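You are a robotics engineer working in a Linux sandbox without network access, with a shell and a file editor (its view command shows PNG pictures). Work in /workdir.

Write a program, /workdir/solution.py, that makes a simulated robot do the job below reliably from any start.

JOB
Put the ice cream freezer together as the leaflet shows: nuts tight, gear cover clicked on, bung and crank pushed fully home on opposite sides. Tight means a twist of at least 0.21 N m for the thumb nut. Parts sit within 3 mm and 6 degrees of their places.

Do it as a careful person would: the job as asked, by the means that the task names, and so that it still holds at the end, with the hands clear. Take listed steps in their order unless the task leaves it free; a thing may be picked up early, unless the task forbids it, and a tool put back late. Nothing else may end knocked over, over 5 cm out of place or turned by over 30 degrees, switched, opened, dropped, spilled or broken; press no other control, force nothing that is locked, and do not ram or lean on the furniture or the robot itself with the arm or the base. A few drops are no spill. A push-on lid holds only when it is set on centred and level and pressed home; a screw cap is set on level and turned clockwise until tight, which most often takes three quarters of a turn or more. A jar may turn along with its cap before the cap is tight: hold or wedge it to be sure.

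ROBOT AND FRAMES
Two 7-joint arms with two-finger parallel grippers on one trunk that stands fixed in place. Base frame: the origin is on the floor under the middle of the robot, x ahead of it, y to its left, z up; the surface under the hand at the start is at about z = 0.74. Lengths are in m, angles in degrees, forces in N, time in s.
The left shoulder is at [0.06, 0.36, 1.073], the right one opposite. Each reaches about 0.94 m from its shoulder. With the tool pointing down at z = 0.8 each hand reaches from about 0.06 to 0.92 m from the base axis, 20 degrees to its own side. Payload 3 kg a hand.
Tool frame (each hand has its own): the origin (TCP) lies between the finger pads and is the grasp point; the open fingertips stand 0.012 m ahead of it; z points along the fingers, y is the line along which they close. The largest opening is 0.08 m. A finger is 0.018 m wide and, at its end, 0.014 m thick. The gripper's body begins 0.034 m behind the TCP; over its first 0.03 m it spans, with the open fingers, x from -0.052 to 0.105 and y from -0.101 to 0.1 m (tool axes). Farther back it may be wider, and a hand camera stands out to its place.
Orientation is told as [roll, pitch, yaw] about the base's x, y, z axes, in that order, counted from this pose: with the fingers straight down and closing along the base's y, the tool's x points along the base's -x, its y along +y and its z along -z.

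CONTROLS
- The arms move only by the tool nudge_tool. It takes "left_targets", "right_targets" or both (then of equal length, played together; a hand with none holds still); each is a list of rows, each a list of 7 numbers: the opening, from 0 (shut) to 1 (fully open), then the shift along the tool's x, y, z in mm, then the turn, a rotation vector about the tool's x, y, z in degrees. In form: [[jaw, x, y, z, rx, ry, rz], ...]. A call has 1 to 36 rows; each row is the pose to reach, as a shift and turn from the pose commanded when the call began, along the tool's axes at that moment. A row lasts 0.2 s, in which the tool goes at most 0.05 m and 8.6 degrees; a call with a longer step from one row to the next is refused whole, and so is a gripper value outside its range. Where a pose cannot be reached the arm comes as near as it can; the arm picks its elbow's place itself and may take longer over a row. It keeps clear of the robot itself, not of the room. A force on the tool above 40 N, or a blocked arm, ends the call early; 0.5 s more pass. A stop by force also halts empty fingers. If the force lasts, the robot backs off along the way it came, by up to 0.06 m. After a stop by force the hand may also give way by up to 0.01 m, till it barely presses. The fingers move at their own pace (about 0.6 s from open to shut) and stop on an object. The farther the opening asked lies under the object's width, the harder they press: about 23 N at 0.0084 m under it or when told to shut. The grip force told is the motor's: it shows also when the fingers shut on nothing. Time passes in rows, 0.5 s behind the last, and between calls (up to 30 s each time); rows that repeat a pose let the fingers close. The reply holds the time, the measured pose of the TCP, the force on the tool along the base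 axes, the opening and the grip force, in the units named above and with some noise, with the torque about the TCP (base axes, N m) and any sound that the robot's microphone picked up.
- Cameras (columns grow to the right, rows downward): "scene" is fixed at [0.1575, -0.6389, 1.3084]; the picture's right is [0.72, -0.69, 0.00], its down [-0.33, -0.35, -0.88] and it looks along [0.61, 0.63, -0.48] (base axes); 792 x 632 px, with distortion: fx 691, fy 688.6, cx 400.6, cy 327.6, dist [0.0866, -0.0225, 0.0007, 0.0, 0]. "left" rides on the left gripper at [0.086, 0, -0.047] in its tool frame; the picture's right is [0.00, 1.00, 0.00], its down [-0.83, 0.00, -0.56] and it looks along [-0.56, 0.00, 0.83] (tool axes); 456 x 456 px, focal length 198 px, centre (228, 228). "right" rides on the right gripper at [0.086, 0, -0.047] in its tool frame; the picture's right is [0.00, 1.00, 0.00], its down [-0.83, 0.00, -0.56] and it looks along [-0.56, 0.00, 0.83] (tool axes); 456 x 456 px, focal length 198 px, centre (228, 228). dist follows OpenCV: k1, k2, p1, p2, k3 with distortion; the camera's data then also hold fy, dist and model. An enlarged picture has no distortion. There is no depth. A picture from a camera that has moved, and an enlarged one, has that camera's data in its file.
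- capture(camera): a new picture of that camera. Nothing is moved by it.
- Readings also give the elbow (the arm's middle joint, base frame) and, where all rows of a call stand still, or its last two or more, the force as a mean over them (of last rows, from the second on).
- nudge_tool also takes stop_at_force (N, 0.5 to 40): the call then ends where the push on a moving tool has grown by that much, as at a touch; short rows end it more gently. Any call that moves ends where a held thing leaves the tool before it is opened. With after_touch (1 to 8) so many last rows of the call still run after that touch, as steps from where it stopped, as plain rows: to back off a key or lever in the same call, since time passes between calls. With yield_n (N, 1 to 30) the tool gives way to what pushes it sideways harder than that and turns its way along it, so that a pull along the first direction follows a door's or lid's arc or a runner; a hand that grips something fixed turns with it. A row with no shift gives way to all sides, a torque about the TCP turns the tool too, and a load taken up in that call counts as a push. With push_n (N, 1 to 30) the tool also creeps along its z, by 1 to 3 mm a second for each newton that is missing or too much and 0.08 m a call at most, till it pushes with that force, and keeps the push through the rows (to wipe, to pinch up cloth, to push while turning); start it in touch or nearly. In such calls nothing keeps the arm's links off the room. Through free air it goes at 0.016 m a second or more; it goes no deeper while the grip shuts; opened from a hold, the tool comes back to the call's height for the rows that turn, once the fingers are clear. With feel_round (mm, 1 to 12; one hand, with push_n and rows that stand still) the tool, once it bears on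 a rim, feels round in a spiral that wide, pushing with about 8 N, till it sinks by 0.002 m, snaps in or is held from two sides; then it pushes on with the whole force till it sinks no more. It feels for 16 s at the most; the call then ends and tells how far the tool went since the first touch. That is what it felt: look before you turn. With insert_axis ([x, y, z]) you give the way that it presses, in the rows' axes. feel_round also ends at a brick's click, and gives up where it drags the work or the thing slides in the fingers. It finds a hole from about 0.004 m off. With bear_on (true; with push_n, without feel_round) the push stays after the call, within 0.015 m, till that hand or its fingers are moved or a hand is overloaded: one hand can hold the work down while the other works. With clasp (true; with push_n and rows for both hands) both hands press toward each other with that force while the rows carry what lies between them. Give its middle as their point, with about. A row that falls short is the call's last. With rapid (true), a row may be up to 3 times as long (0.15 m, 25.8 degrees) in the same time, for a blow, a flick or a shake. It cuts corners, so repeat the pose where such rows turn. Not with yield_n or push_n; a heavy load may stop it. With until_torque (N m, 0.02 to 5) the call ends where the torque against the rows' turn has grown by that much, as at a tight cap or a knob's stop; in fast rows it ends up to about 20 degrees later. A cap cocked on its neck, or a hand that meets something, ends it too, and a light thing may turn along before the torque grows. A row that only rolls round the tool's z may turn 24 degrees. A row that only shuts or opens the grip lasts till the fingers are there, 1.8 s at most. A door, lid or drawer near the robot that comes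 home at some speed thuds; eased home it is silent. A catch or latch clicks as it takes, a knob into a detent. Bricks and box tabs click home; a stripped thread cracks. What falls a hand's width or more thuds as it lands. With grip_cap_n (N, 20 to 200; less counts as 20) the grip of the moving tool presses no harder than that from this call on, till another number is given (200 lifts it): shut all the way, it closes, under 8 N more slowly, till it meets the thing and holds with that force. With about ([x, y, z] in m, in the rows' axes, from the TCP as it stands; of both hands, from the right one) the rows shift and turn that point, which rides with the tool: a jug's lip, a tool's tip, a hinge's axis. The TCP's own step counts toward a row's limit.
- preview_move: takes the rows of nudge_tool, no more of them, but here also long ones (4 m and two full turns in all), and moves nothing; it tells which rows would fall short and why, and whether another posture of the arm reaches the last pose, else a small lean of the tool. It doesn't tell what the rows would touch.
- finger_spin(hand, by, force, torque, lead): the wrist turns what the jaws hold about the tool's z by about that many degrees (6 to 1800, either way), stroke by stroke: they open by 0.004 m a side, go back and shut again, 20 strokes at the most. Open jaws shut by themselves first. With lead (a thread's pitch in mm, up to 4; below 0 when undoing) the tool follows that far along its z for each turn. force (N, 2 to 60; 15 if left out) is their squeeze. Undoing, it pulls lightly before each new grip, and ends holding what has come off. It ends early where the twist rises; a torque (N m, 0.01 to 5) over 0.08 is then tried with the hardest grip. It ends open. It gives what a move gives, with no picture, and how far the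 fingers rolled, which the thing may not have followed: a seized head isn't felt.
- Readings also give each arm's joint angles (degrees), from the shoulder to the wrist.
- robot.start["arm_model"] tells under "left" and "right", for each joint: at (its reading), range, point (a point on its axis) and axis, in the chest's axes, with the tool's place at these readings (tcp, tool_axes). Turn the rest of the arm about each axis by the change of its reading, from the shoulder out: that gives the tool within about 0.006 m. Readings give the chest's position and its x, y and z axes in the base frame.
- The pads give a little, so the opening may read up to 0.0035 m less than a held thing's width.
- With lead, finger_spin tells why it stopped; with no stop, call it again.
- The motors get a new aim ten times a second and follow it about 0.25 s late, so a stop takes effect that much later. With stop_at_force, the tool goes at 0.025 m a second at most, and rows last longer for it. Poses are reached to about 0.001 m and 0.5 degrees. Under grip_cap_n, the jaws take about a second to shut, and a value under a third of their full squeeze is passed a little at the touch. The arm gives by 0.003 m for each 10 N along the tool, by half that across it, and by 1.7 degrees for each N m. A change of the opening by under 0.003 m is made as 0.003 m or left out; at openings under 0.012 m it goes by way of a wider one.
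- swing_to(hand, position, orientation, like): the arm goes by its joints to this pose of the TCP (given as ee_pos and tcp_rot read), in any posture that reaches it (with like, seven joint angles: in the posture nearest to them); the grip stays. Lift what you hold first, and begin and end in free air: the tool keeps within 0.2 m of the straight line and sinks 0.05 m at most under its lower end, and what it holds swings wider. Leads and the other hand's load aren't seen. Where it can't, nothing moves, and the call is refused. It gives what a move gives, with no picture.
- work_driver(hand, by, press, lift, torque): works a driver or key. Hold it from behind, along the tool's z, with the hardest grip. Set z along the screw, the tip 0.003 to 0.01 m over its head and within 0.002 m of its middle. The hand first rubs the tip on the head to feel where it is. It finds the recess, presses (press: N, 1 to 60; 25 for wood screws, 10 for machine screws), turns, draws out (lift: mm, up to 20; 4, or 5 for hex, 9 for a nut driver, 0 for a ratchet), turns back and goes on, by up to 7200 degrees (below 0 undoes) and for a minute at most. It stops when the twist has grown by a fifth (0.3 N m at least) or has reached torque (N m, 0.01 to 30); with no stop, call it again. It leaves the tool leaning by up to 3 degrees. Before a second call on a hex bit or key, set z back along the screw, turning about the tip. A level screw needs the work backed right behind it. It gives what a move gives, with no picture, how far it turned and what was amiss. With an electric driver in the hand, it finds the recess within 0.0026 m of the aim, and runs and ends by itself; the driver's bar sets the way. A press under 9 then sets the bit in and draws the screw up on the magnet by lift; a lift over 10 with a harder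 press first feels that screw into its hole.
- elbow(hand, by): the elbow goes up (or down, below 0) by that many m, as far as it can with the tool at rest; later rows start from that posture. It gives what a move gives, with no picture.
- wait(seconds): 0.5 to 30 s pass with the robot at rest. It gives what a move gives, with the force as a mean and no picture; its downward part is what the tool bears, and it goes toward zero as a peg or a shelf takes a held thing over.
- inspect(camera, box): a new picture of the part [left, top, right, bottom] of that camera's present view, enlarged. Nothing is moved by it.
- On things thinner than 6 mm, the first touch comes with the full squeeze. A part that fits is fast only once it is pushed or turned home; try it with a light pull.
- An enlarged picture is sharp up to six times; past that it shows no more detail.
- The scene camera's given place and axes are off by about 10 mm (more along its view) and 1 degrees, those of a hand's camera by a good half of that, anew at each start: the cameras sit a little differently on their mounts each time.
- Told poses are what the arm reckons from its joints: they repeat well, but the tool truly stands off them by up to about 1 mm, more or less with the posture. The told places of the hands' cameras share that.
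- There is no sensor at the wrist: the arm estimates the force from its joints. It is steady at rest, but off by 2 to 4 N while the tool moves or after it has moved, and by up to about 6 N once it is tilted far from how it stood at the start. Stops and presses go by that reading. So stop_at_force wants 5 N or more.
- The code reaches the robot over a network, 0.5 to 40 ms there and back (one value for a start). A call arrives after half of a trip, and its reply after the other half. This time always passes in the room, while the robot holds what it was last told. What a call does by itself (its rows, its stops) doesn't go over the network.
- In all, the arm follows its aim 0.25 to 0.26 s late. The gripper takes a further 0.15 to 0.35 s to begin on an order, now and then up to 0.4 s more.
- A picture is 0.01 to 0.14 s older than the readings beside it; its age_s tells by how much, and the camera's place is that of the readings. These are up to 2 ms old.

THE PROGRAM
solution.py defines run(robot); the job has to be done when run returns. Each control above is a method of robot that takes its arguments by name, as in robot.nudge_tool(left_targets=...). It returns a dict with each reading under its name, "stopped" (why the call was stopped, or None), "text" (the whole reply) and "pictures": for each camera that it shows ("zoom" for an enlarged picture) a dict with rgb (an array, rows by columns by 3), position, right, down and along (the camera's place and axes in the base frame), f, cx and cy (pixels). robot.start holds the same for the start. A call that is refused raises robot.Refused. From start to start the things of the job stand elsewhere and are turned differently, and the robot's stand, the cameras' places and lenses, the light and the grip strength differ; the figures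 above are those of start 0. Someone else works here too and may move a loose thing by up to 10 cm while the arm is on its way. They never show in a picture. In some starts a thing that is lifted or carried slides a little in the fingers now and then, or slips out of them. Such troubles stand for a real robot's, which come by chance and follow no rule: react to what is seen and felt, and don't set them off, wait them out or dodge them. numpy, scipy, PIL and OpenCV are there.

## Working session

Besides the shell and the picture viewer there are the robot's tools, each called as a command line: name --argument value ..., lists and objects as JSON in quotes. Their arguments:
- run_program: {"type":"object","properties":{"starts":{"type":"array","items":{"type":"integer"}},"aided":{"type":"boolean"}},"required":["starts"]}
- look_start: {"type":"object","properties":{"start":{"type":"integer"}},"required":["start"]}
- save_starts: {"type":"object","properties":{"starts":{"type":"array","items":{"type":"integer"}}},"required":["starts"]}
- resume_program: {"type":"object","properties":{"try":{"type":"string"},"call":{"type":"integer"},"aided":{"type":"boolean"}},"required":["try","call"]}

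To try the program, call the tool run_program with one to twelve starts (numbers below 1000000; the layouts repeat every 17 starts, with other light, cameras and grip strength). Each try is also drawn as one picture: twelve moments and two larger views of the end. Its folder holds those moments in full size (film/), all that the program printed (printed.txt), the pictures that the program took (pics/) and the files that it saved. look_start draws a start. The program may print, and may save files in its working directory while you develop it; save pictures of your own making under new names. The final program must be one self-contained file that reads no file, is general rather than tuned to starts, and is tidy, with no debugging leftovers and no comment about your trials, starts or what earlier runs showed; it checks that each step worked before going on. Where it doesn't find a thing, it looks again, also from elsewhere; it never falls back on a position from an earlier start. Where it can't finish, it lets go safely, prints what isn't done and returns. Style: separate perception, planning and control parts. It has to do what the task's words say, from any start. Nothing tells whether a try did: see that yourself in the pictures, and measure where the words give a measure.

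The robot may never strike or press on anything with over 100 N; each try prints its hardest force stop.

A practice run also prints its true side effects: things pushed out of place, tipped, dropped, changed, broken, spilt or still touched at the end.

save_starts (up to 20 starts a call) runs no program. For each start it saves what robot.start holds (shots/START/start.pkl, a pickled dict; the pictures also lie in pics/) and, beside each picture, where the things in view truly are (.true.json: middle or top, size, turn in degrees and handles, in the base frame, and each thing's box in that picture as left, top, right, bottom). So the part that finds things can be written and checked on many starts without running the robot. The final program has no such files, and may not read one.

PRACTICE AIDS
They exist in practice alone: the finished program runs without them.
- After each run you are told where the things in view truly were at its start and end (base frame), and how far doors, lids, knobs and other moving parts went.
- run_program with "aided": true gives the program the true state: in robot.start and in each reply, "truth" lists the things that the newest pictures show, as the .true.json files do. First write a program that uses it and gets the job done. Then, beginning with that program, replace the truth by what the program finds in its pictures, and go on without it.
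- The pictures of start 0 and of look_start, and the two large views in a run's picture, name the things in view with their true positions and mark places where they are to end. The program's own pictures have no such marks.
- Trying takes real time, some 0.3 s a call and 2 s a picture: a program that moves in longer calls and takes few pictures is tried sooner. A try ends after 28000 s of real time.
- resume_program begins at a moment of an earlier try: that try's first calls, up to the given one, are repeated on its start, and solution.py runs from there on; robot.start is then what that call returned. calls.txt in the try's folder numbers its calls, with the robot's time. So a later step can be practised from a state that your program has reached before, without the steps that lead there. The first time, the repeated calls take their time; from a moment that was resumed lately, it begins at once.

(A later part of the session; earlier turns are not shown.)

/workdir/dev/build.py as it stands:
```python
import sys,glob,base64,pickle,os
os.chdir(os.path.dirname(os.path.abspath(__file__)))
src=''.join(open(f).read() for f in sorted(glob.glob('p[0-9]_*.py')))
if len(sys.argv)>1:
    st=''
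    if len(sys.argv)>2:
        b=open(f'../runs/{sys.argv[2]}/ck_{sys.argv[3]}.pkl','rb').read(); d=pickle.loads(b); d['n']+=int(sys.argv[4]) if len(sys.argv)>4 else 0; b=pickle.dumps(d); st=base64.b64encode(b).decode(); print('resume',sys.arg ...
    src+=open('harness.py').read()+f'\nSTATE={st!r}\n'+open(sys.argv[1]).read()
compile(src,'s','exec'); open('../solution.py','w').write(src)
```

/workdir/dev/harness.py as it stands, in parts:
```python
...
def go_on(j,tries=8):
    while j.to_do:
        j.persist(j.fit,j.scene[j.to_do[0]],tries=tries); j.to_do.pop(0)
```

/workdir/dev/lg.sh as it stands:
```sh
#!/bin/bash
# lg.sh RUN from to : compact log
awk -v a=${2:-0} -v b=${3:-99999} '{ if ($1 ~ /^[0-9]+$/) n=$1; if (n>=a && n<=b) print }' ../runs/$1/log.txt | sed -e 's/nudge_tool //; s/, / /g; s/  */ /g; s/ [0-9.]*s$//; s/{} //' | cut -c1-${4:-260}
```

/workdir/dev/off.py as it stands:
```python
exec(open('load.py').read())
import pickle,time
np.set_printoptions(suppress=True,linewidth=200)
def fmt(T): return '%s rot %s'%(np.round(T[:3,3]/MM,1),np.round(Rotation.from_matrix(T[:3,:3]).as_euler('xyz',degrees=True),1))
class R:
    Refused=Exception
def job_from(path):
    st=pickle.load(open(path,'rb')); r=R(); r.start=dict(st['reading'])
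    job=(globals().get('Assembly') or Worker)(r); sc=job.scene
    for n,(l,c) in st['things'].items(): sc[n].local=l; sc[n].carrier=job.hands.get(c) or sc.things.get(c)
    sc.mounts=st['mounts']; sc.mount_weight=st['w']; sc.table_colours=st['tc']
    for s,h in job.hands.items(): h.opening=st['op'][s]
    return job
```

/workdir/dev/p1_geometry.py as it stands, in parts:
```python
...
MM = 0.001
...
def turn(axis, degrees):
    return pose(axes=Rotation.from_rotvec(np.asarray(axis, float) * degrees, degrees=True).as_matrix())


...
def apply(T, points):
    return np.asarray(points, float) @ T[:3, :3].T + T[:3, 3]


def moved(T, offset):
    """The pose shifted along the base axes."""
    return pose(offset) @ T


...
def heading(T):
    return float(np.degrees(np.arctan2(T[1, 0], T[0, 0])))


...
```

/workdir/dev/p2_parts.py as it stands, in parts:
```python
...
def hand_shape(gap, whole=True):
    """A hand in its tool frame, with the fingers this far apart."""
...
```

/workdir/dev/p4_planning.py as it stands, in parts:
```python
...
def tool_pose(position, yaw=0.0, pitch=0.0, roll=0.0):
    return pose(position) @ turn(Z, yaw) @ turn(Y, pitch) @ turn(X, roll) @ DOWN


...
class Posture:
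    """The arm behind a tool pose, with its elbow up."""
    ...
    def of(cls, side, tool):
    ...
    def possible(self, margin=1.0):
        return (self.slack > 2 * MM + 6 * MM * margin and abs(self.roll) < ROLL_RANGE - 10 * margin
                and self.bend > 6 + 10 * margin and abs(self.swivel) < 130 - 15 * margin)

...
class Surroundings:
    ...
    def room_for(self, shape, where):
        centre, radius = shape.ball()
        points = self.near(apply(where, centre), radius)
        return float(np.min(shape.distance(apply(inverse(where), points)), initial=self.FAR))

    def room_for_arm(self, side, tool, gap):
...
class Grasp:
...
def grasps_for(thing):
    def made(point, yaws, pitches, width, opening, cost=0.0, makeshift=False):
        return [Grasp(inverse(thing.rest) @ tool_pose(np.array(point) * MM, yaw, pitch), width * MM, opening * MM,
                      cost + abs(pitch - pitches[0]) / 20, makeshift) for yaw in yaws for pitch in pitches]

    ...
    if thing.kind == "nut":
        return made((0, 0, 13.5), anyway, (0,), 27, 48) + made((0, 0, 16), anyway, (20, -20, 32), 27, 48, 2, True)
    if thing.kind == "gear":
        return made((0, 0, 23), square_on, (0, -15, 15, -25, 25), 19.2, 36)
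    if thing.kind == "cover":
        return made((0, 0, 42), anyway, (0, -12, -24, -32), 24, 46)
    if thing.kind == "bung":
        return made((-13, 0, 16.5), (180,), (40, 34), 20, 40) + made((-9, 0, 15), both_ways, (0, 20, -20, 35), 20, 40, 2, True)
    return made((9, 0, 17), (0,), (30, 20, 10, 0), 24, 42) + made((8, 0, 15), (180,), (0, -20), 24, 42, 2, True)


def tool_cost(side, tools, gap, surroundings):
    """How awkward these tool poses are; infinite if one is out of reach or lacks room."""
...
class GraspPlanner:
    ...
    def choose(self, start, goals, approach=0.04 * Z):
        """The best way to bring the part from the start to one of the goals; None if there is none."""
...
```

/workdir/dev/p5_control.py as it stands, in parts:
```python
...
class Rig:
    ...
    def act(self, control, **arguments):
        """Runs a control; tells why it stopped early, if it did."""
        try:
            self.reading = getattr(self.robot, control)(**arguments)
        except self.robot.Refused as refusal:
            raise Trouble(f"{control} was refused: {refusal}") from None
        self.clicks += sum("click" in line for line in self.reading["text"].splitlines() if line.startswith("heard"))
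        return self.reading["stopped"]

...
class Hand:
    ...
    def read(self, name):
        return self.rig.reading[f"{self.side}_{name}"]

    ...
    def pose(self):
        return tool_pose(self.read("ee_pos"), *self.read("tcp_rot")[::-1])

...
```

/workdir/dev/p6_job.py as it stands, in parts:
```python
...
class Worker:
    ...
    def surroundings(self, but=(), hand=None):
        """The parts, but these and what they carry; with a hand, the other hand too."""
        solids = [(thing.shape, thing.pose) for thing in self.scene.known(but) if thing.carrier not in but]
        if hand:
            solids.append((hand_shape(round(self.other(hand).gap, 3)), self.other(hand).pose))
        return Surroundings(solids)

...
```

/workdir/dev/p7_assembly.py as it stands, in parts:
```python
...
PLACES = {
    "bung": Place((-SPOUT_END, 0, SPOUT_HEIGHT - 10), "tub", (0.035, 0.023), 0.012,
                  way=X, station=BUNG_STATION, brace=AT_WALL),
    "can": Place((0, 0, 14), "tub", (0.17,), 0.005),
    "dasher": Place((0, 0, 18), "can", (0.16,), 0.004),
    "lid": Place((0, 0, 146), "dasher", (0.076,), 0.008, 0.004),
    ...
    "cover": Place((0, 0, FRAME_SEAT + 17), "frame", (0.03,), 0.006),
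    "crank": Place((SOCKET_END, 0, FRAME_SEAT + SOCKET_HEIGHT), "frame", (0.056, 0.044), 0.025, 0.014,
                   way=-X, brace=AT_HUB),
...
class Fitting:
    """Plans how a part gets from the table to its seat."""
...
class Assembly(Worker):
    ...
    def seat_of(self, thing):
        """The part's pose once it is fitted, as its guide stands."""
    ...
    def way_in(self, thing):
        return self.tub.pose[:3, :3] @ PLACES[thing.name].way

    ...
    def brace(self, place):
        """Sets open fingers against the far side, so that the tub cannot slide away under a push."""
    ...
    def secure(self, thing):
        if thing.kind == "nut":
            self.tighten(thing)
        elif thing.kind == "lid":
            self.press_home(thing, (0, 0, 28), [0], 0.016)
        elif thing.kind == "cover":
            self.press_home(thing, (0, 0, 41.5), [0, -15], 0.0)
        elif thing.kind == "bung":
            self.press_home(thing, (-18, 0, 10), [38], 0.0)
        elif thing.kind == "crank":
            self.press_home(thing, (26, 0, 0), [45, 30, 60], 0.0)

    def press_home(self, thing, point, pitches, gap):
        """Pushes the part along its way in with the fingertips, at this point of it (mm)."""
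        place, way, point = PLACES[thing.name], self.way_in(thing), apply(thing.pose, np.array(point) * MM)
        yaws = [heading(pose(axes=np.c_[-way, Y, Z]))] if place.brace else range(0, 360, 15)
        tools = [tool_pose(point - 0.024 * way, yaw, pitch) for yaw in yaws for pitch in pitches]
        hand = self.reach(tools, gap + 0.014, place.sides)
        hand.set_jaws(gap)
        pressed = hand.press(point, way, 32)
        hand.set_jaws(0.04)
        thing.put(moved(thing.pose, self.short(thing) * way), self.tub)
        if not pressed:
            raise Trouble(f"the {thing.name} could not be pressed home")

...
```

View /tmp/a.png

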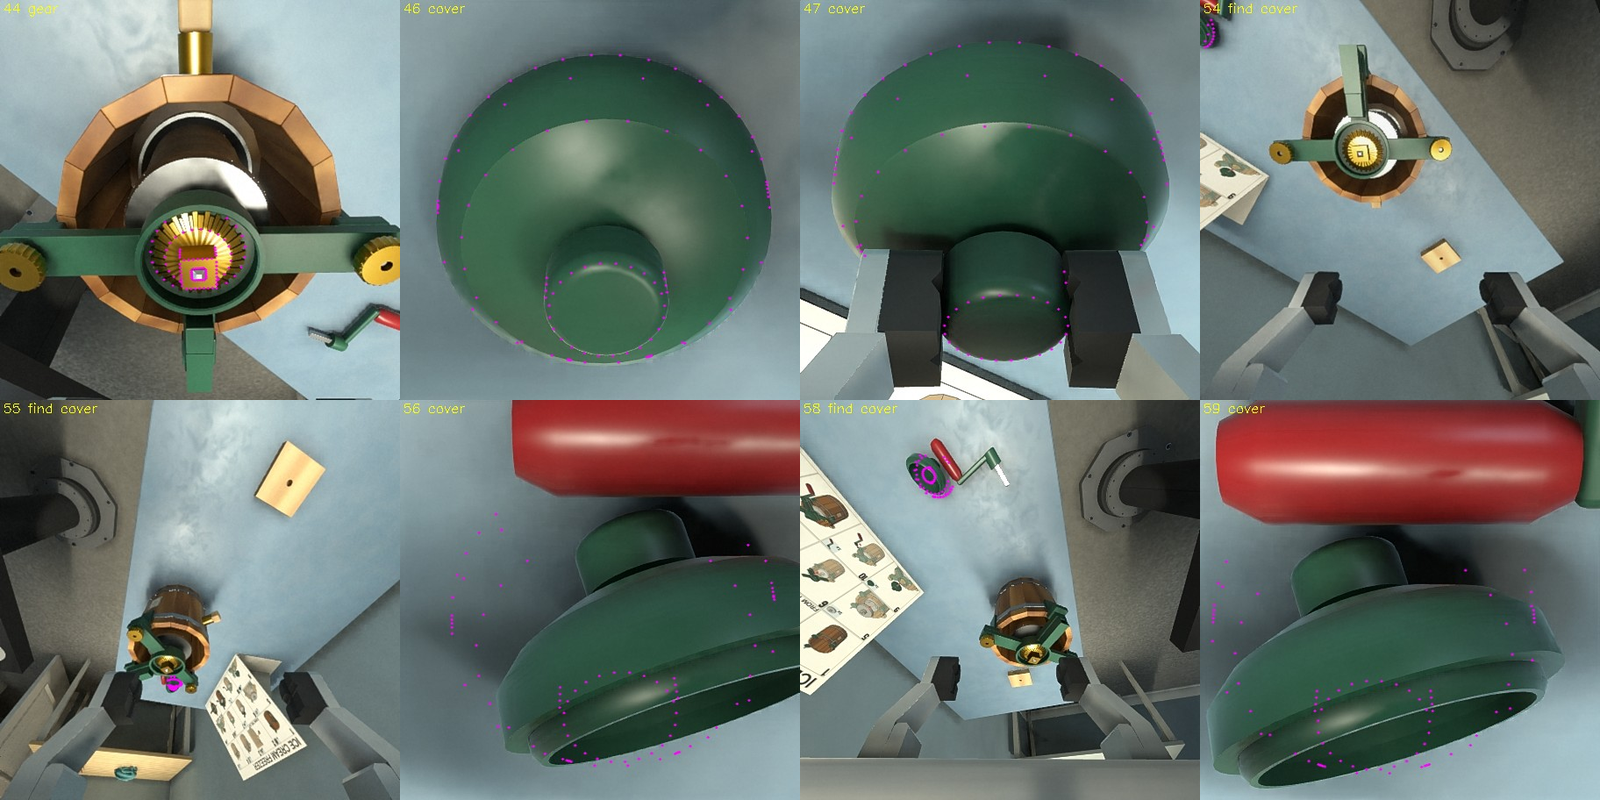

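```bash
cd /workdir/dev; cat > x.py <<'E'
def experiment(j):
    go_on(j,2)
E
python3 build.py x.py 028_start1 cover_459
```

```text
resume 028_start1 call 459
```

resume_program --try "028_start1" --call 459 --aided true

```text
start 1: the program ran to its end; ended at 1035 s after 164 calls; force stops 0; side effects: none; picture: runs/029_start1/film.png
truly, at the start (base frame, m): wooden freezer tub middle [0.806, 0.104, 0.839], turned -84.0 degrees; cream can middle [0.8, 0.302, 0.81], turned -78.0 degrees; dasher middle [0.79, 0.429, 0.841], turned -96.0 degrees; can lid middle [0.666, 0.331, 0.754], turned -91.0 degrees; gear frame middle [0.747, -0.123, 0.755], turned -82.0 degrees; drive gear middle [0.587, 0.436, 0.751], turned -82.0 degrees; freezer crank middle [0.684, -0.297, 0.752], turned -68.0 degrees; wooden bung middle [0.592, 0.221, 0.75], turned -92.0 degrees; gear cover middle [0.838, -0.323, 0.761], turned -13.0 degrees; thumb nut middle [0.595, 0.16, 0.747], turned -4.0 degrees; thumb nut middle [0.584, 0.031, 0.747], turned -2.0 degrees
truly, at the end (base frame, m): wooden freezer tub middle [0.672, 0.055, 0.839], turned -134.0 degrees; cream can middle [0.675, 0.057, 0.824], turned -93.0 degrees; can lid middle [0.674, 0.057, 0.9], turned -98.0 degrees; gear frame middle [0.65, 0.033, 0.933], turned -134.0 degrees; freezer crank middle [0.684, -0.297, 0.752], turned -68.0 degrees; wooden bung middle [0.75, 0.136, 0.845], turned -134.0 degrees; gear cover middle [0.674, 0.057, 0.956], turned -13.0 degrees; thumb nut middle [0.599, 0.129, 0.935], turned -31.0 degrees; thumb nut middle [0.749, -0.015, 0.935], turned 23.0 degrees; dasher block middle [0.79, 0.429, 0.751], turned -96.0 degrees
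554 ['crank'] no grasp serves for the crank
623 ['crank'] no grasp serves for the crank
STOP 623 Trouble('no grasp serves for the crank') ['go_on:2218', 'persist:1711', 'g:2173', 'fit:1832', 'plan:1964']
```

```bash
cd /workdir/dev; ./lg.sh 029_start1 459 520 300
```

```text
460 left 18 [0.8 129.3 -493.0 -75.6 4.6 3.5 -109.6] -> [0.4214 0.5006 1.1197] [0.2 4.5 -25.1] F [0.9 -0.8 0.8] gap 0.0607 0 t 738.4
461 right 19 [0.6 -473.0 -16.5 228.6 0.8 -5.0 -19.8] -> [0.8359 -0.3232 0.8514] [0.2 0.2 45.2] F [-1.3 0.5 0.5] gap 0.0462 0 t 742.9
# agree cover [0.88 0.93] [ 837.5 -322.8 740. ] rot [ 0. -0. -0.] v1
463 right 2 [0.6 -1.6 -1.0 34.4 0.2 -0.2 0.2] -> [0.8387 -0.3228 0.8183] [-0.4 -0.2 44.6] F [-1.8 0.1 1.2] gap 0.0462 0 t 743.9
464 right 2 [0.6 0.9 1.0 28.3 -0.4 0.2 -0.4] {'stop_at_force': 10} -> [0.8375 -0.3231 0.7889] [0.0 -0.1 45.0] F [-0.7 -0.7 -0.6] gap 0.0462 0 t 745.6
465 right 1 [0.6 -0.2 0.2 6.9 -0.0 0.1 0.0] {'stop_at_force': 10} -> [0.8374 -0.3226 0.7822] [0.0 -0.2 45.0] F [-1.8 0.2 -0.7] gap 0.0462 0 t 746.4
466 right 2 [0.0 0.0 0.0 0.0 0.0 0.0 0.0] -> [0.8372 -0.3226 0.7819] [0.1 0.3 45.0] F [-0.4 -0.3 0.3] gap 0.0222 39 t 747.8
467 right 3 [0.0 0.1 0.0 -10.0 0.0 0.0 0.0] -> [0.8369 -0.3225 0.7915] [0.1 0.3 45.0] F [-0.4 -0.5 -1.7] gap 0.0222 40 t 748.9
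468 right 3 [0.0 0.1 0.0 -20.0 0.0 0.0 0.0] -> [0.837 -0.3226 0.812] [0.1 0.3 45.0] F [0.2 -0.7 -2.6] gap 0.0222 39 t 750.0
# agree cover [0.86 0.88] right [-0.8 -0.6 41.6] rot [-179.7 0.4 -134.9] v2
470 right 24 [0.0 -146.9 382.8 -195.3 0.1 0.3 -1.4] -> [0.6699 0.0515 1.0086] [0.0 0.2 46.7] F [-0.1 -0.3 -1.3] gap 0.0222 39 t 755.7
471 right 1 [0.0 -1.6 -0.2 1.4 0.0 0.4 0.3] -> [0.6709 0.0517 1.0074] [0.0 0.7 46.2] F [-1.2 0.1 -0.1] gap 0.0222 39 t 756.5
# agree cover [0.79 0.92] right [-0.6 -0.4 41. ] rot [-179.8 0.5 -134.9] v3
# agree tub [0.84 0.78] [670.7 52.3 740.6] rot [ -0.1 -0.1 -134.1] v5
# agree frame [0.84 0.71] tub [ 0.3 0.1 177.8] rot [ 0.2 -0.1 0.1] v7
474 right 1 [0.0 -0.5 0.3 0.8 -0.3 -0.1 0.1] -> [0.6708 0.0519 1.006] [0.0 0.7 46.2] F [-1.0 -0.5 -1.3] gap 0.0222 39 t 758.3
475 right 22 [0.0 -0.7 0.2 32.4 -0.3 -0.1 0.1] {'stop_at_force': 8} -> [0.6714 0.0531 0.9775] [0.3 0.4 46.2] F [-0.9 -1.3 5.3] gap 0.0222 39 t 763.2
## [475] release cover [-1.1 -0.3 0.9] rot [ 0.2 -0.1 135.1]
476 right 2 [0.5 0.0 0.0 0.0 0.0 0.0 0.0] -> [0.6713 0.0531 0.9776] [0.2 0.4 46.2] F [-0.6 -1.0 0.6] gap 0.0385 0 t 764.8
477 right 2 [0.5 0.1 0.1 -15.0 0.0 0.0 0.0] -> [0.6702 0.0529 0.9893] [0.6 0.6 46.3] F [-2.6 -0.1 -0.6] gap 0.0385 0 t 765.7
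478 right 2 [0.5 0.3 0.3 -25.0 0.0 0.0 0.0] -> [0.6709 0.0531 1.0141] [0.6 0.6 46.3] F [-1.9 -0.9 -0.4] gap 0.0385 0 t 766.6
479 right 1 [0.2 -0.8 -0.7 12.1 0.6 -0.6 1.3] -> [0.6715 0.0529 1.0017] [0.0 0.1 44.9] F [-1.3 -0.9 -0.2] gap 0.0144 0 t 768.0
480 right 2 [0.0 0.0 0.0 0.0 0.0 0.0 0.0] -> [0.6715 0.0529 1.0018] [0.0 0.1 44.9] F [-1.3 -1.0 -0.3] gap 0.0 28 t 769.4
481 right 2 [0.0 -9.3 -0.0 5.8 0.0 0.0 0.0] -> [0.6782 0.0595 0.9957] [0.0 0.1 44.9] F [-2.1 -0.3 0.0] gap 0.0 28 t 770.3
482 right 35 [0.0 0.1 0.1 51.7 0.0 0.0 0.0] {'stop_at_force': 32} -> [0.6784 0.0597 0.9891] [-0.1 0.0 44.9] F [-2.2 0.6 2.5] gap 0.0 28 t 774.8 stopped in row 20 (right hand): FORCE; the commanded pose now lies on the row's line as far along as the tool got heard: snap
483 right 3 [0.0 -0.1 -0.1 -20.0 0.0 0.0 0.0] -> [0.6784 0.0594 1.0077] [-0.1 -0.1 44.9] F [-0.6 0.9 -1.0] gap 0.0 28 t 775.9
484 right 2 [0.5 0.0 0.0 0.0 0.0 0.0 0.0] -> [0.6783 0.0594 1.0081] [-0.1 -0.1 44.9] F [-0.7 0.7 -1.3] gap 0.04 0 t 777.3
485 right 3 [0.8 18.5 0.2 -62.6 -0.1 0.1 -0.1] -> [0.6654 0.0466 1.0713] [-0.1 0.2 44.9] F [-1.1 -0.7 -0.5] gap 0.0599 0 t 778.8
# agree tub [0.85 0.77] [669.9 51.8 740.9] rot [ -0.1 -0.4 -134.1] v9
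# agree cover [0.75 0.89] tub [ 0.2 0.1 196.3] rot [ 0.2 -0.1 135.2] v11
## [487] DONE cover [ 0.2 0.1 196.3] rot [ 0.2 -0.1 135.2] short 1.3 clicks 0
## [487] TRUTH wooden freezer tub [0.67 0.051 0.839] -133.0 0 [0.74 0.939]
## [487] TRUTH gear cover [0.672 0.053 0.956] -12.0 0 [0.935 0.977]
## [487] checkpoint crank_487
## [487] grip tub left [596.3 124.9 920.1] rot [-179.6 -0.1 135.9]
488 right 21 [0.8 559.8 -214.0 -46.4 -1.0 4.8 19.9] -> [0.42 -0.5003 1.1191] [0.2 5.0 25.1] F [-0.5 0.3 -0.8] gap 0.0599 0 t 790.1
489 left 15 [0.6 -327.9 -265.4 102.0 -0.2 -4.5 18.8] -> [0.5957 0.1244 0.9897] [-0.6 0.4 -44.3] F [0.0 -0.6 0.4] gap 0.0485 0 t 793.9
# agree tub [0.66 0.78] [671.8 52.7 740. ] rot [ -0. 0. -133.9] v13
491 left 2 [0.6 -0.8 1.5 35.7 -0.6 -0.4 -0.4] -> [0.5973 0.1245 0.9546] [0.4 -0.3 -43.7] F [0.5 -0.5 -0.2] gap 0.0485 0 t 795.0
492 left 2 [0.6 0.7 -0.2 27.6 0.4 0.3 0.2] {'stop_at_force': 10} -> [0.5972 0.1258 0.9266] [-0.2 -0.2 -43.7] F [-0.2 0.0 1.4] gap 0.0485 0 t 796.6
493 left 1 [0.6 -0.4 -0.9 7.6 -0.2 0.2 0.2] {'stop_at_force': 10} -> [0.5968 0.1249 0.9193] [-0.1 0.3 -44.2] F [-0.2 -0.6 -0.5] gap 0.0485 0 t 797.5
494 left 2 [0.0 0.0 0.0 0.0 0.0 0.0 0.0] -> [0.5967 0.1249 0.9192] [-0.5 0.3 -43.8] F [-0.2 -1.1 -0.6] gap 0.0281 39 t 803.2
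495 left 9 [0.0 48.4 35.9 -1.1 0.4 0.1 0.2] -> [0.5861 0.1818 0.9192] [-0.7 0.3 -45.2] F [-0.8 -7.3 -1.1] gap 0.0281 39 t 805.5
496 left 2 [0.6 0.0 0.0 0.0 0.0 0.0 0.0] -> [0.5861 0.1817 0.9192] [-0.7 0.3 -45.2] F [-0.1 -2.0 0.5] gap 0.0485 0 t 807.3
497 left 2 [0.6 0.1 -0.2 -15.0 0.0 0.0 0.0] -> [0.5867 0.1839 0.9352] [-0.2 0.2 -44.2] F [-0.4 -0.1 -1.1] gap 0.0485 0 t 808.2
498 left 5 [0.6 0.3 -0.3 -85.0 0.0 0.0 0.0] -> [0.5875 0.1846 1.0206] [-0.2 0.2 -44.3] F [0.6 -0.9 -0.1] gap 0.0485 0 t 809.8
# agree tub [0.79 0.78] [659.5 107.2 740. ] rot [ -0. -0. -135.4] v14
## [499] grip tub left [586.4 181.3 919. ] rot [-180. -0. 134.6]
500 left 2 [0.6 -1.7 -3.0 31.6 -0.2 -0.2 1.1] -> [0.5858 0.1802 0.9894] [-0.2 0.3 -45.1] F [2.3 -1.4 -1.0] gap 0.0485 0 t 814.3
# agree tub [0.67 0.74] [659.5 107.4 740. ] rot [ -0. -0. -135.6] v15
502 left 2 [0.6 0.2 1.9 35.4 -0.2 -0.3 0.5] -> [0.5866 0.1817 0.9538] [0.1 -0.2 -46.1] F [1.7 -0.6 0.9] gap 0.0485 0 t 815.4
503 left 2 [0.6 -0.0 0.1 26.8 0.1 0.2 -0.5] {'stop_at_force': 10} -> [0.5876 0.1821 0.9269] [0.2 -0.2 -45.6] F [0.6 -1.5 0.4] gap 0.0485 0 t 817.0
504 left 1 [0.6 0.3 -0.9 7.9 0.2 0.2 0.0] {'stop_at_force': 10} -> [0.5867 0.1817 0.9186] [-0.3 -0.2 -45.6] F [-0.1 -0.9 0.8] gap 0.0485 0 t 817.9
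505 left 2 [0.0 0.0 0.0 0.0 0.0 0.0 0.0] -> [0.5866 0.1816 0.9186] [-0.6 0.3 -45.5] F [0.2 -1.0 -0.3] gap 0.0281 38 t 823.6
506 left 9 [0.0 -48.3 -30.8 0.1 0.0 -0.0 -0.6] -> [0.5982 0.1292 0.9187] [-0.7 0.2 -43.9] F [-2.6 8.9 -0.6] gap 0.0281 39 t 826.0
507 left 2 [0.6 0.0 0.0 0.0 0.0 0.0 0.0] -> [0.5982 0.1292 0.9187] [-0.7 0.2 -43.9] F [0.3 1.8 -0.9] gap 0.0481 0 t 827.9
508 left 2 [0.6 0.1 -0.2 -15.0 0.0 0.0 0.0] -> [0.5982 0.1258 0.9337] [-0.2 0.1 -44.9] F [0.4 -0.4 -0.5] gap 0.0481 0 t 828.9
509 left 5 [0.6 0.1 -0.3 -85.0 0.0 0.0 0.0] -> [0.598 0.126 1.0193] [-0.2 0.1 -44.9] F [-0.1 -0.8 -1.0] gap 0.0481 0 t 830.4
# agree tub [0.79 0.74] [673.3 57.1 740. ] rot [ -0. -0. -133.8] v16
## [510] grip tub left [598.3 129.1 919. ] rot [-180. -0. 136.2]
511 left 2 [0.6 1.9 2.5 30.3 -0.2 -0.1 -1.1] -> [0.5987 0.1292 0.9883] [-0.2 0.1 -43.6] F [2.1 0.0 0.0] gap 0.0481 0 t 835.0
# agree tub [0.65 0.77] [673.5 57.1 740. ] rot [ -0. 0. -133.8] v17
513 left 2 [0.6 0.1 -0.1 34.3 -0.2 -0.1 0.2] -> [0.5983 0.1279 0.9545] [0.3 0.2 -44.1] F [0.8 0.9 1.0] gap 0.0481 0 t 836.2
514 left 2 [0.6 0.7 0.8 27.5 0.3 -0.2 -0.3] {'stop_at_force': 10} -> [0.5987 0.1293 0.927] [-0.3 -0.2 -43.6] F [0.5 -1.4 2.5] gap 0.0481 0 t 837.8
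515 left 1 [0.6 0.1 -0.3 8.0 -0.3 0.2 0.2] {'stop_at_force': 10} -> [0.5983 0.1294 0.9191] [0.2 -0.3 -44.1] F [0.5 0.7 -0.3] gap 0.0481 0 t 838.7
516 left 2 [0.0 0.0 0.0 0.0 0.0 0.0 0.0] -> [0.5982 0.1294 0.919] [-0.1 -0.2 -43.9] F [0.8 0.3 -0.9] gap 0.0281 39 t 844.4
517 left 9 [0.0 47.6 36.4 -0.2 0.0 0.0 0.0] -> [0.5889 0.1867 0.919] [-0.3 -0.3 -44.9] F [0.5 -6.2 0.1] gap 0.0281 39 t 846.7
518 left 2 [0.6 0.0 0.0 0.0 0.0 0.0 0.0] -> [0.5889 0.1867 0.919] [-0.3 -0.3 -44.9] F [1.2 -1.8 -0.3] gap 0.0485 0 t 848.5
519 left 2 [0.6 -0.1 -0.1 -15.0 0.0 0.0 0.0] -> [0.5896 0.1891 0.9338] [0.2 -0.4 -43.9] F [0.8 -1.6 -2.0] gap 0.0485 0 t 849.4
520 left 5 [0.6 -0.6 0.3 -85.0 0.0 0.0 0.0] -> [0.5895 0.1884 1.0193] [0.2 -0.4 -43.9] F [0.7 0.0 0.2] gap 0.0485 0 t 851.1
# agree tub [0.77 0.81] [662.4 112.8 740. ] rot [ -0. -0. -135.2] v18
## [521] grip tub left [589. 186.5 919. ] rot [-180. -0. 134.8]
```

```bash
cd /workdir/dev; export OMP_NUM_THREADS=1; cat load.py; cat > t5.py <<'E'
exec(open('off.py').read())
j=job_from('../runs/029_start1/ck_crank_487.pkl'); sc=j.scene; t=sc['crank']
for n,x in sc.things.items(): print(n,fmt(x.pose))
seat=j.seat_of(t); print('seat',fmt(seat))
F=Fitting(t,seat,j.surroundings([t])); S=F.planner.surroundings
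for g in grasps_for(t):
    for nm,w,gap in (('start',t.pose,g.opening),('goal',F.goals[0],g.width+.012),('appr',moved(F.goals[0],F.approach),g.width+.012)):
        tool=w@g.tool; p=Posture.of('right',tool)
        print(nm,fmt(tool),'z',np.round(tool[:3,2],2),'x',np.round(tool[:3,0],2),'slack %.0f swivel %.0f bend %.0f roll %.0f'%(p.slack/MM,p.swivel,p.bend,p.roll),p.possible(),'room %.1f hand %.1f'%(S.room_for_arm('right',tool,gap)/MM,S.room_for(hand_shape(round(gap,3)),tool)/MM))
E
python3 t5.py
```

```text
import glob,os
D=os.path.dirname(os.path.abspath(__file__))
for _f in sorted(glob.glob(D+'/p[0-9]_*.py')): exec(compile(open(_f).read(),_f,'exec'))
tub [669.9  51.8 740.9] rot [  -0.1   -0.4 -134.1]
frame [670.9  52.3 918.7] rot [   0.1   -0.5 -133.9]
cover [671.1  52.4 937.3] rot [-0.   0.2  1.2]
crank [ 639.6 -286.4  752. ] rot [ 90.    0.  -67.9]
block [790.3 428.5 740. ] rot [-0.  -0.  84.2]
dasher [670.5  53.  758.1] rot [ 0.1  0.2 48.7]
can [671.4  51.8 754.6] rot [ -0.2   0.3 -14.2]
lid [670.8  52.4 886.8] rot [-0.4  0.4  0.8]
gear [671.6  54.2 929. ] rot [ -0.3  -0.  -41.2]
bung [747.2 129.6 835.1] rot [  -0.3   -0.2 -133.6]
first nut [746.  -19.  928.3] rot [  -0.1   -0.4 -134.1]
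second nut [595.8 123.8 928.1] rot [-0.4  0.1  0.8]
first stud [744.6 -20.6 740.8] rot [  -0.1   -0.4 -134.1]
second stud [595.  124.2 741.1] rot [  -0.1   -0.4 -134.1]
seat [597.5 -24.  940.7] rot [  -0.1   -0.4 -133.9]
start [ 643.  -294.8  757. ] rot [-180.   -30.   112.1] z [-0.19  0.46 -0.87] x [-0.33  0.8   0.5 ] slack 162 swivel -37 bend 51 roll 85 True room 26.9 hand 40.0
goal [583.7 -45.4 940.9] rot [-90.1   0.4  16.1] z [-0.28  0.96 -0.  ] x [ 0.96  0.28 -0.01] slack 174 swivel -86 bend 93 roll 170 False room 1.6 hand 1.6
appr [544.8 -85.7 941.3] rot [-90.1   0.4  16.1] z [-0.28  0.96 -0.  ] x [ 0.96  0.28 -0.01] slack 213 swivel -82 bend 94 roll 166 False room 40.0 hand 40.0
start [ 643.  -294.8  757. ] rot [-180.   -20.   112.1] z [-0.13  0.32 -0.94] x [-0.35  0.87  0.34] slack 180 swivel -30 bend 41 roll 91 True room 38.3 hand 40.0
goal [583.7 -45.4 940.9] rot [-90.1   0.4  26.1] z [-0.44  0.9  -0.  ] x [ 0.9   0.44 -0.01] slack 140 swivel -78 bend 100 roll 173 False room 3.5 hand 3.5
appr [544.8 -85.7 941.3] rot [-90.1   0.4  26.1] z [-0.44  0.9  -0.  ] x [ 0.9   0.44 -0.01] slack 179 swivel -74 bend 101 roll 168 False room 40.0 hand 40.0
start [ 643.  -294.8  757. ] rot [-180.   -10.   112.1] z [-0.07  0.16 -0.98] x [-0.37  0.91  0.17] slack 197 swivel -18 bend 32 roll 102 True room 40.0 hand 40.0
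goal [583.7 -45.4 940.9] rot [-90.    0.4  36.1] z [-0.59  0.81  0.  ] x [ 0.81  0.59 -0.01] slack 106 swivel -71 bend 107 roll 176 False room 4.4 hand 4.4
appr [544.8 -85.7 941.3] rot [-90.    0.4  36.1] z [-0.59  0.81  0.  ] x [ 0.81  0.59 -0.01] slack 145 swivel -67 bend 107 roll 170 False room 29.4 hand 29.4
start [ 643.  -294.8  757. ] rot [-180.    -0.   112.1] z [-0.  0. -1.] x [-0.38  0.93  0.  ] slack 209 swivel -0 bend 26 roll 119 True room 40.0 hand 40.0
goal [583.7 -45.4 940.9] rot [-89.9   0.4  46.1] z [-0.72  0.69  0.  ] x [ 0.69  0.72 -0.01] slack 72 swivel -66 bend 115 roll 178 False room 5.0 hand 5.0
appr [544.8 -85.7 941.3] rot [-89.9   0.4  46.1] z [-0.72  0.69  0.  ] x [ 0.69  0.72 -0.01] slack 111 swivel -61 bend 114 roll 172 False room 19.3 hand 19.3
start [ 642.6 -293.8  755. ] rot [180.    0.  -67.9] z [-0.  0. -1.] x [ 0.38 -0.93 -0.  ] slack 209 swivel -0 bend 26 roll -61 True room 40.0 hand 40.0
goal [583.  -43.3 940.9] rot [  89.9   -0.4 -133.9] z [-0.72  0.69  0.  ] x [-0.69 -0.72  0.01] slack 72 swivel -66 bend 115 roll -2 True room 4.3 hand 4.3
appr [544.1 -83.6 941.3] rot [  89.9   -0.4 -133.9] z [-0.72  0.69  0.  ] x [-0.69 -0.72  0.01] slack 112 swivel -61 bend 114 roll -8 True room 37.2 hand 37.2
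start [ 642.6 -293.8  755. ] rot [180.   20.  -67.9] z [-0.13  0.32 -0.94] x [ 0.35 -0.87 -0.34] slack 180 swivel -30 bend 41 roll -89 True room 19.9 hand 40.0
goal [583.  -43.3 940.9] rot [  90.1   -0.4 -153.9] z [-0.44  0.9  -0.  ] x [-0.9  -0.44  0.01] slack 140 swivel -78 bend 100 roll -7 True room 1.9 hand 1.9
appr [544.1 -83.6 941.3] rot [  90.1   -0.4 -153.9] z [-0.44  0.9  -0.  ] x [-0.9  -0.44  0.01] slack 180 swivel -74 bend 100 roll -12 True room 40.0 hand 40.0
```

```bash
cd /workdir/dev; export OMP_NUM_THREADS=1; python3 - <<'E'
import re
s=open('p4_planning.py').read()
s=s.replace('''    return made((9, 0, 17), (0,), (30, 20, 10, 0), 24, 42) + made((8, 0, 15), (180,), (0, -20), 24, 42, 2, True)''','''    return made((8, 0, 15), (180,), (0, -10, -20), 24, 42) + made((9, 0, 17), (0,), (10, 20, 0, 30), 24, 42, 1)''')
open('p4_planning.py','w').write(s)
s=open('p7_assembly.py').read()
s=s.replace('(0.056, 0.044), 0.025, 0.014,','(0.056, 0.044), 0.026, 0.016,')
open('p7_assembly.py','w').write(s)
s=open('p5_control.py').read()
s=s.replace('sum("click" in line for line','sum("click" in line or "snap" in line for line')
open('p5_control.py','w').write(s)
E
cat >> t5.py <<'E'
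c=F.choose(t.pose); print(c and (c.side,c.cost,fmt(c.goal@c.grasp.tool)))
place=PLACES['crank']; brace=place.brace; tub=j.tub; around=j.surroundings()
for tool in brace.tools:
  for flip in (180,0):
    w=tub.pose @ moved(tool @ turn(Z, flip), 6 * MM * place.way); p=Posture.of('left',w)
    print(fmt(w),tool_cost('left',[w],brace.opening,around),'slack %.0f swivel %.0f bend %.0f roll %.0f'%(p.slack/MM,p.swivel,p.bend,p.roll),around.room_for_arm('left',w,brace.opening))
way=j.way_in(t); point=apply(seat,np.array((26,0,0))*MM)
for pitch in (45,30,60):
    w=tool_pose(point-0.024*way,heading(pose(axes=np.c_[-way,Y,Z])),pitch); p=Posture.of('right',w)
    print(fmt(w),np.round(w[:3,2],2),tool_cost('right',[w],.014,around),'slack %.0f swivel %.0f bend %.0f roll %.0f'%(p.slack/MM,p.swivel,p.bend,p.roll),around.room_for_arm('right',w,.014))
E
python3 t5.py | tail -8
```

```text
('right', np.float64(1.7879497979858432), '[581.6 -44.8 940.9] rot [  89.9   -0.4 -133.9]')
[707.3  90.  935.5] rot [ 179.9  -12.4 -134.1] 0.8829219136984902 slack 83 swivel 12 bend 65 roll 105 0.006711494337597698
[707.3  90.  935.5] rot [-179.9   12.4   45.9] 0.8829219136984907 slack 83 swivel 12 bend 65 roll -75 0.006711494337597696
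[707.3  90.  935.5] rot [ 179.9  -20.4 -134.1] 1.0182591629170417 slack 70 swivel 19 bend 72 roll 101 0.005729336645291913
[707.3  90.  935.5] rot [-179.9   20.4   45.9] 1.0182591629170417 slack 70 swivel 19 bend 72 roll -79 0.005729336645291911
[562.7 -59.9 941.1] rot [180.  -45.   45.9] [ 0.49  0.51 -0.71] inf slack 222 swivel -84 bend 10 roll 66 0.03425720890950677
[562.7 -59.9 941.1] rot [180.  -30.   45.9] [ 0.35  0.36 -0.87] inf slack 251 swivel -21 bend 11 roll 135 0.03267294756497872
[562.7 -59.9 941.1] rot [180.  -60.   45.9] [ 0.6   0.62 -0.5 ] inf slack 273 swivel -146 bend 25 roll 66 0.03520105777313852
```

```bash
cd /workdir/dev; export OMP_NUM_THREADS=1; cat >> t5.py <<'E'
print()
for pitch in (0,8,15):
  for roll in (0,30,-30,60,-60):
   for flip in (0,180):
    w=tool_pose(point-0.024*way,heading(pose(axes=np.c_[-way,Y,Z])),pitch,roll)@turn(Z,flip); p=Posture.of('right',w)
    w2=moved(w,0.015*way)
    print(pitch,roll,flip,np.round(w[:3,2],2),'%.2f'%tool_cost('right',[w],.014,around),'slack %.0f swivel %.0f bend %.0f roll %.0f'%(p.slack/MM,p.swivel,p.bend,p.roll),'%.3f'%around.room_for_arm('right',w2,.0))
E
python3 t5.py | tail -30
```

```text
0 0 0 [ 0.  0. -1.] 1.10 slack 216 swivel -0 bend 46 roll -150 0.020
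0 0 180 [ 0.  0. -1.] 0.00 slack 216 swivel -0 bend 46 roll 30 0.021
0 30 0 [ 0.36 -0.35 -0.87] 0.01 slack 226 swivel 42 bend 47 roll -114 0.018
0 30 180 [ 0.36 -0.35 -0.87] 0.00 slack 226 swivel 42 bend 47 roll 66 0.018
0 -30 0 [-0.36  0.35 -0.87] inf slack 175 swivel -31 bend 65 roll -175 0.018
0 -30 180 [-0.36  0.35 -0.87] 0.00 slack 175 swivel -31 bend 65 roll 5 0.018
0 60 0 [ 0.62 -0.6  -0.5 ] 0.00 slack 215 swivel 70 bend 67 roll -89 0.018
0 60 180 [ 0.62 -0.6  -0.5 ] 0.00 slack 215 swivel 70 bend 67 roll 91 0.018
0 -60 0 [-0.62  0.6  -0.5 ] inf slack 130 swivel -48 bend 90 roll 176 0.018
0 -60 180 [-0.62  0.6  -0.5 ] 0.00 slack 130 swivel -48 bend 90 roll -4 0.018
8 0 0 [ 0.1   0.1  -0.99] 1.29 slack 245 swivel -4 bend 35 roll -153 0.021
8 0 180 [ 0.1   0.1  -0.99] 0.00 slack 245 swivel -4 bend 35 roll 27 0.021
8 30 0 [ 0.44 -0.26 -0.86] 0.00 slack 246 swivel 49 bend 39 roll -105 0.017
8 30 180 [ 0.44 -0.26 -0.86] 0.00 slack 246 swivel 49 bend 39 roll 75 0.017
8 -30 0 [-0.28  0.43 -0.86] inf slack 197 swivel -37 bend 58 roll 177 0.017
8 -30 180 [-0.28  0.43 -0.86] 0.00 slack 197 swivel -37 bend 58 roll -3 0.017
8 60 0 [ 0.67 -0.55 -0.5 ] 0.00 slack 226 swivel 74 bend 64 roll -80 0.016
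8 60 180 [ 0.67 -0.55 -0.5 ] 0.00 slack 226 swivel 74 bend 64 roll 100 0.016
8 -60 0 [-0.57  0.65 -0.5 ] inf slack 142 swivel -51 bend 87 roll 167 0.016
8 -60 180 [-0.57  0.65 -0.5 ] 0.00 slack 142 swivel -51 bend 87 roll -13 0.016
15 0 0 [ 0.18  0.19 -0.97] inf slack 268 swivel -9 bend 25 roll -158 0.021
15 0 180 [ 0.18  0.19 -0.97] 0.33 slack 268 swivel -9 bend 25 roll 22 0.021
15 30 0 [ 0.52 -0.19 -0.84] 0.03 slack 259 swivel 57 bend 32 roll -95 0.016
15 30 180 [ 0.52 -0.19 -0.84] 0.03 slack 259 swivel 57 bend 32 roll 85 0.016
15 -30 0 [-0.2   0.51 -0.84] inf slack 215 swivel -43 bend 53 roll 169 0.016
15 -30 180 [-0.2   0.51 -0.84] 0.00 slack 215 swivel -43 bend 53 roll -11 0.016
15 60 0 [ 0.71 -0.51 -0.48] 0.00 slack 236 swivel 78 bend 62 roll -71 0.016
15 60 180 [ 0.71 -0.51 -0.48] 0.00 slack 236 swivel 78 bend 62 roll 109 0.016
15 -60 0 [-0.53  0.7  -0.48] inf slack 153 swivel -54 bend 85 roll 160 0.016
15 -60 180 [-0.53  0.7  -0.48] 0.00 slack 153 swivel -54 bend 85 roll -20 0.016
```

```bash
cd /workdir/dev; export OMP_NUM_THREADS=1; python3 - <<'E'
s=open('p7_assembly.py').read()
s=s.replace('self.press_home(thing, (26, 0, 0), [45, 30, 60], 0.0)','self.press_home(thing, (26, 0, 0), [8], 0.0)')
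s=s.replace('tools = [tool_pose(point - 0.024 * way, yaw, pitch) for yaw in yaws for pitch in pitches]','tools = [tool_pose(point - 0.024 * way, yaw, pitch) @ turn(Z, flip) for yaw in yaws for pitch in pitches for flip in (0, 180)]')
open('p7_assembly.py','w').write(s)
E
python3 build.py x.py 028_start1 cover_459
```

```text
resume 028_start1 call 459
```

resume_program --try "028_start1" --call 459 --aided true

```text
start 1: the program ran to its end; ended at 853 s after 71 calls; force stops 0; side effects: none; picture: runs/030_start1/film.png
truly, at the start (base frame, m): wooden freezer tub middle [0.806, 0.104, 0.839], turned -84.0 degrees; cream can middle [0.8, 0.302, 0.81], turned -78.0 degrees; dasher middle [0.79, 0.429, 0.841], turned -96.0 degrees; can lid middle [0.666, 0.331, 0.754], turned -91.0 degrees; gear frame middle [0.747, -0.123, 0.755], turned -82.0 degrees; drive gear middle [0.587, 0.436, 0.751], turned -82.0 degrees; freezer crank middle [0.684, -0.297, 0.752], turned -68.0 degrees; wooden bung middle [0.592, 0.221, 0.75], turned -92.0 degrees; gear cover middle [0.838, -0.323, 0.761], turned -13.0 degrees; thumb nut middle [0.595, 0.16, 0.747], turned -4.0 degrees; thumb nut middle [0.584, 0.031, 0.747], turned -2.0 degrees
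truly, at the end (base frame, m): wooden freezer tub middle [0.676, 0.058, 0.839], turned -133.0 degrees; cream can middle [0.678, 0.061, 0.824], turned -92.0 degrees; dasher middle [0.678, 0.061, 0.855], turned -131.0 degrees; can lid middle [0.678, 0.061, 0.9], turned -97.0 degrees; gear frame middle [0.655, 0.035, 0.933], turned -133.0 degrees; drive gear middle [0.678, 0.062, 0.939], turned -131.0 degrees; freezer crank middle [0.587, -0.036, 0.903], turned -133.0 degrees; wooden bung middle [0.753, 0.14, 0.845], turned -133.0 degrees; gear cover middle [0.678, 0.06, 0.956], turned -12.0 degrees; thumb nut middle [0.602, 0.131, 0.935], turned -30.0 degrees; thumb nut middle [0.754, -0.011, 0.935], turned 23.0 degrees
ALL DONE
```

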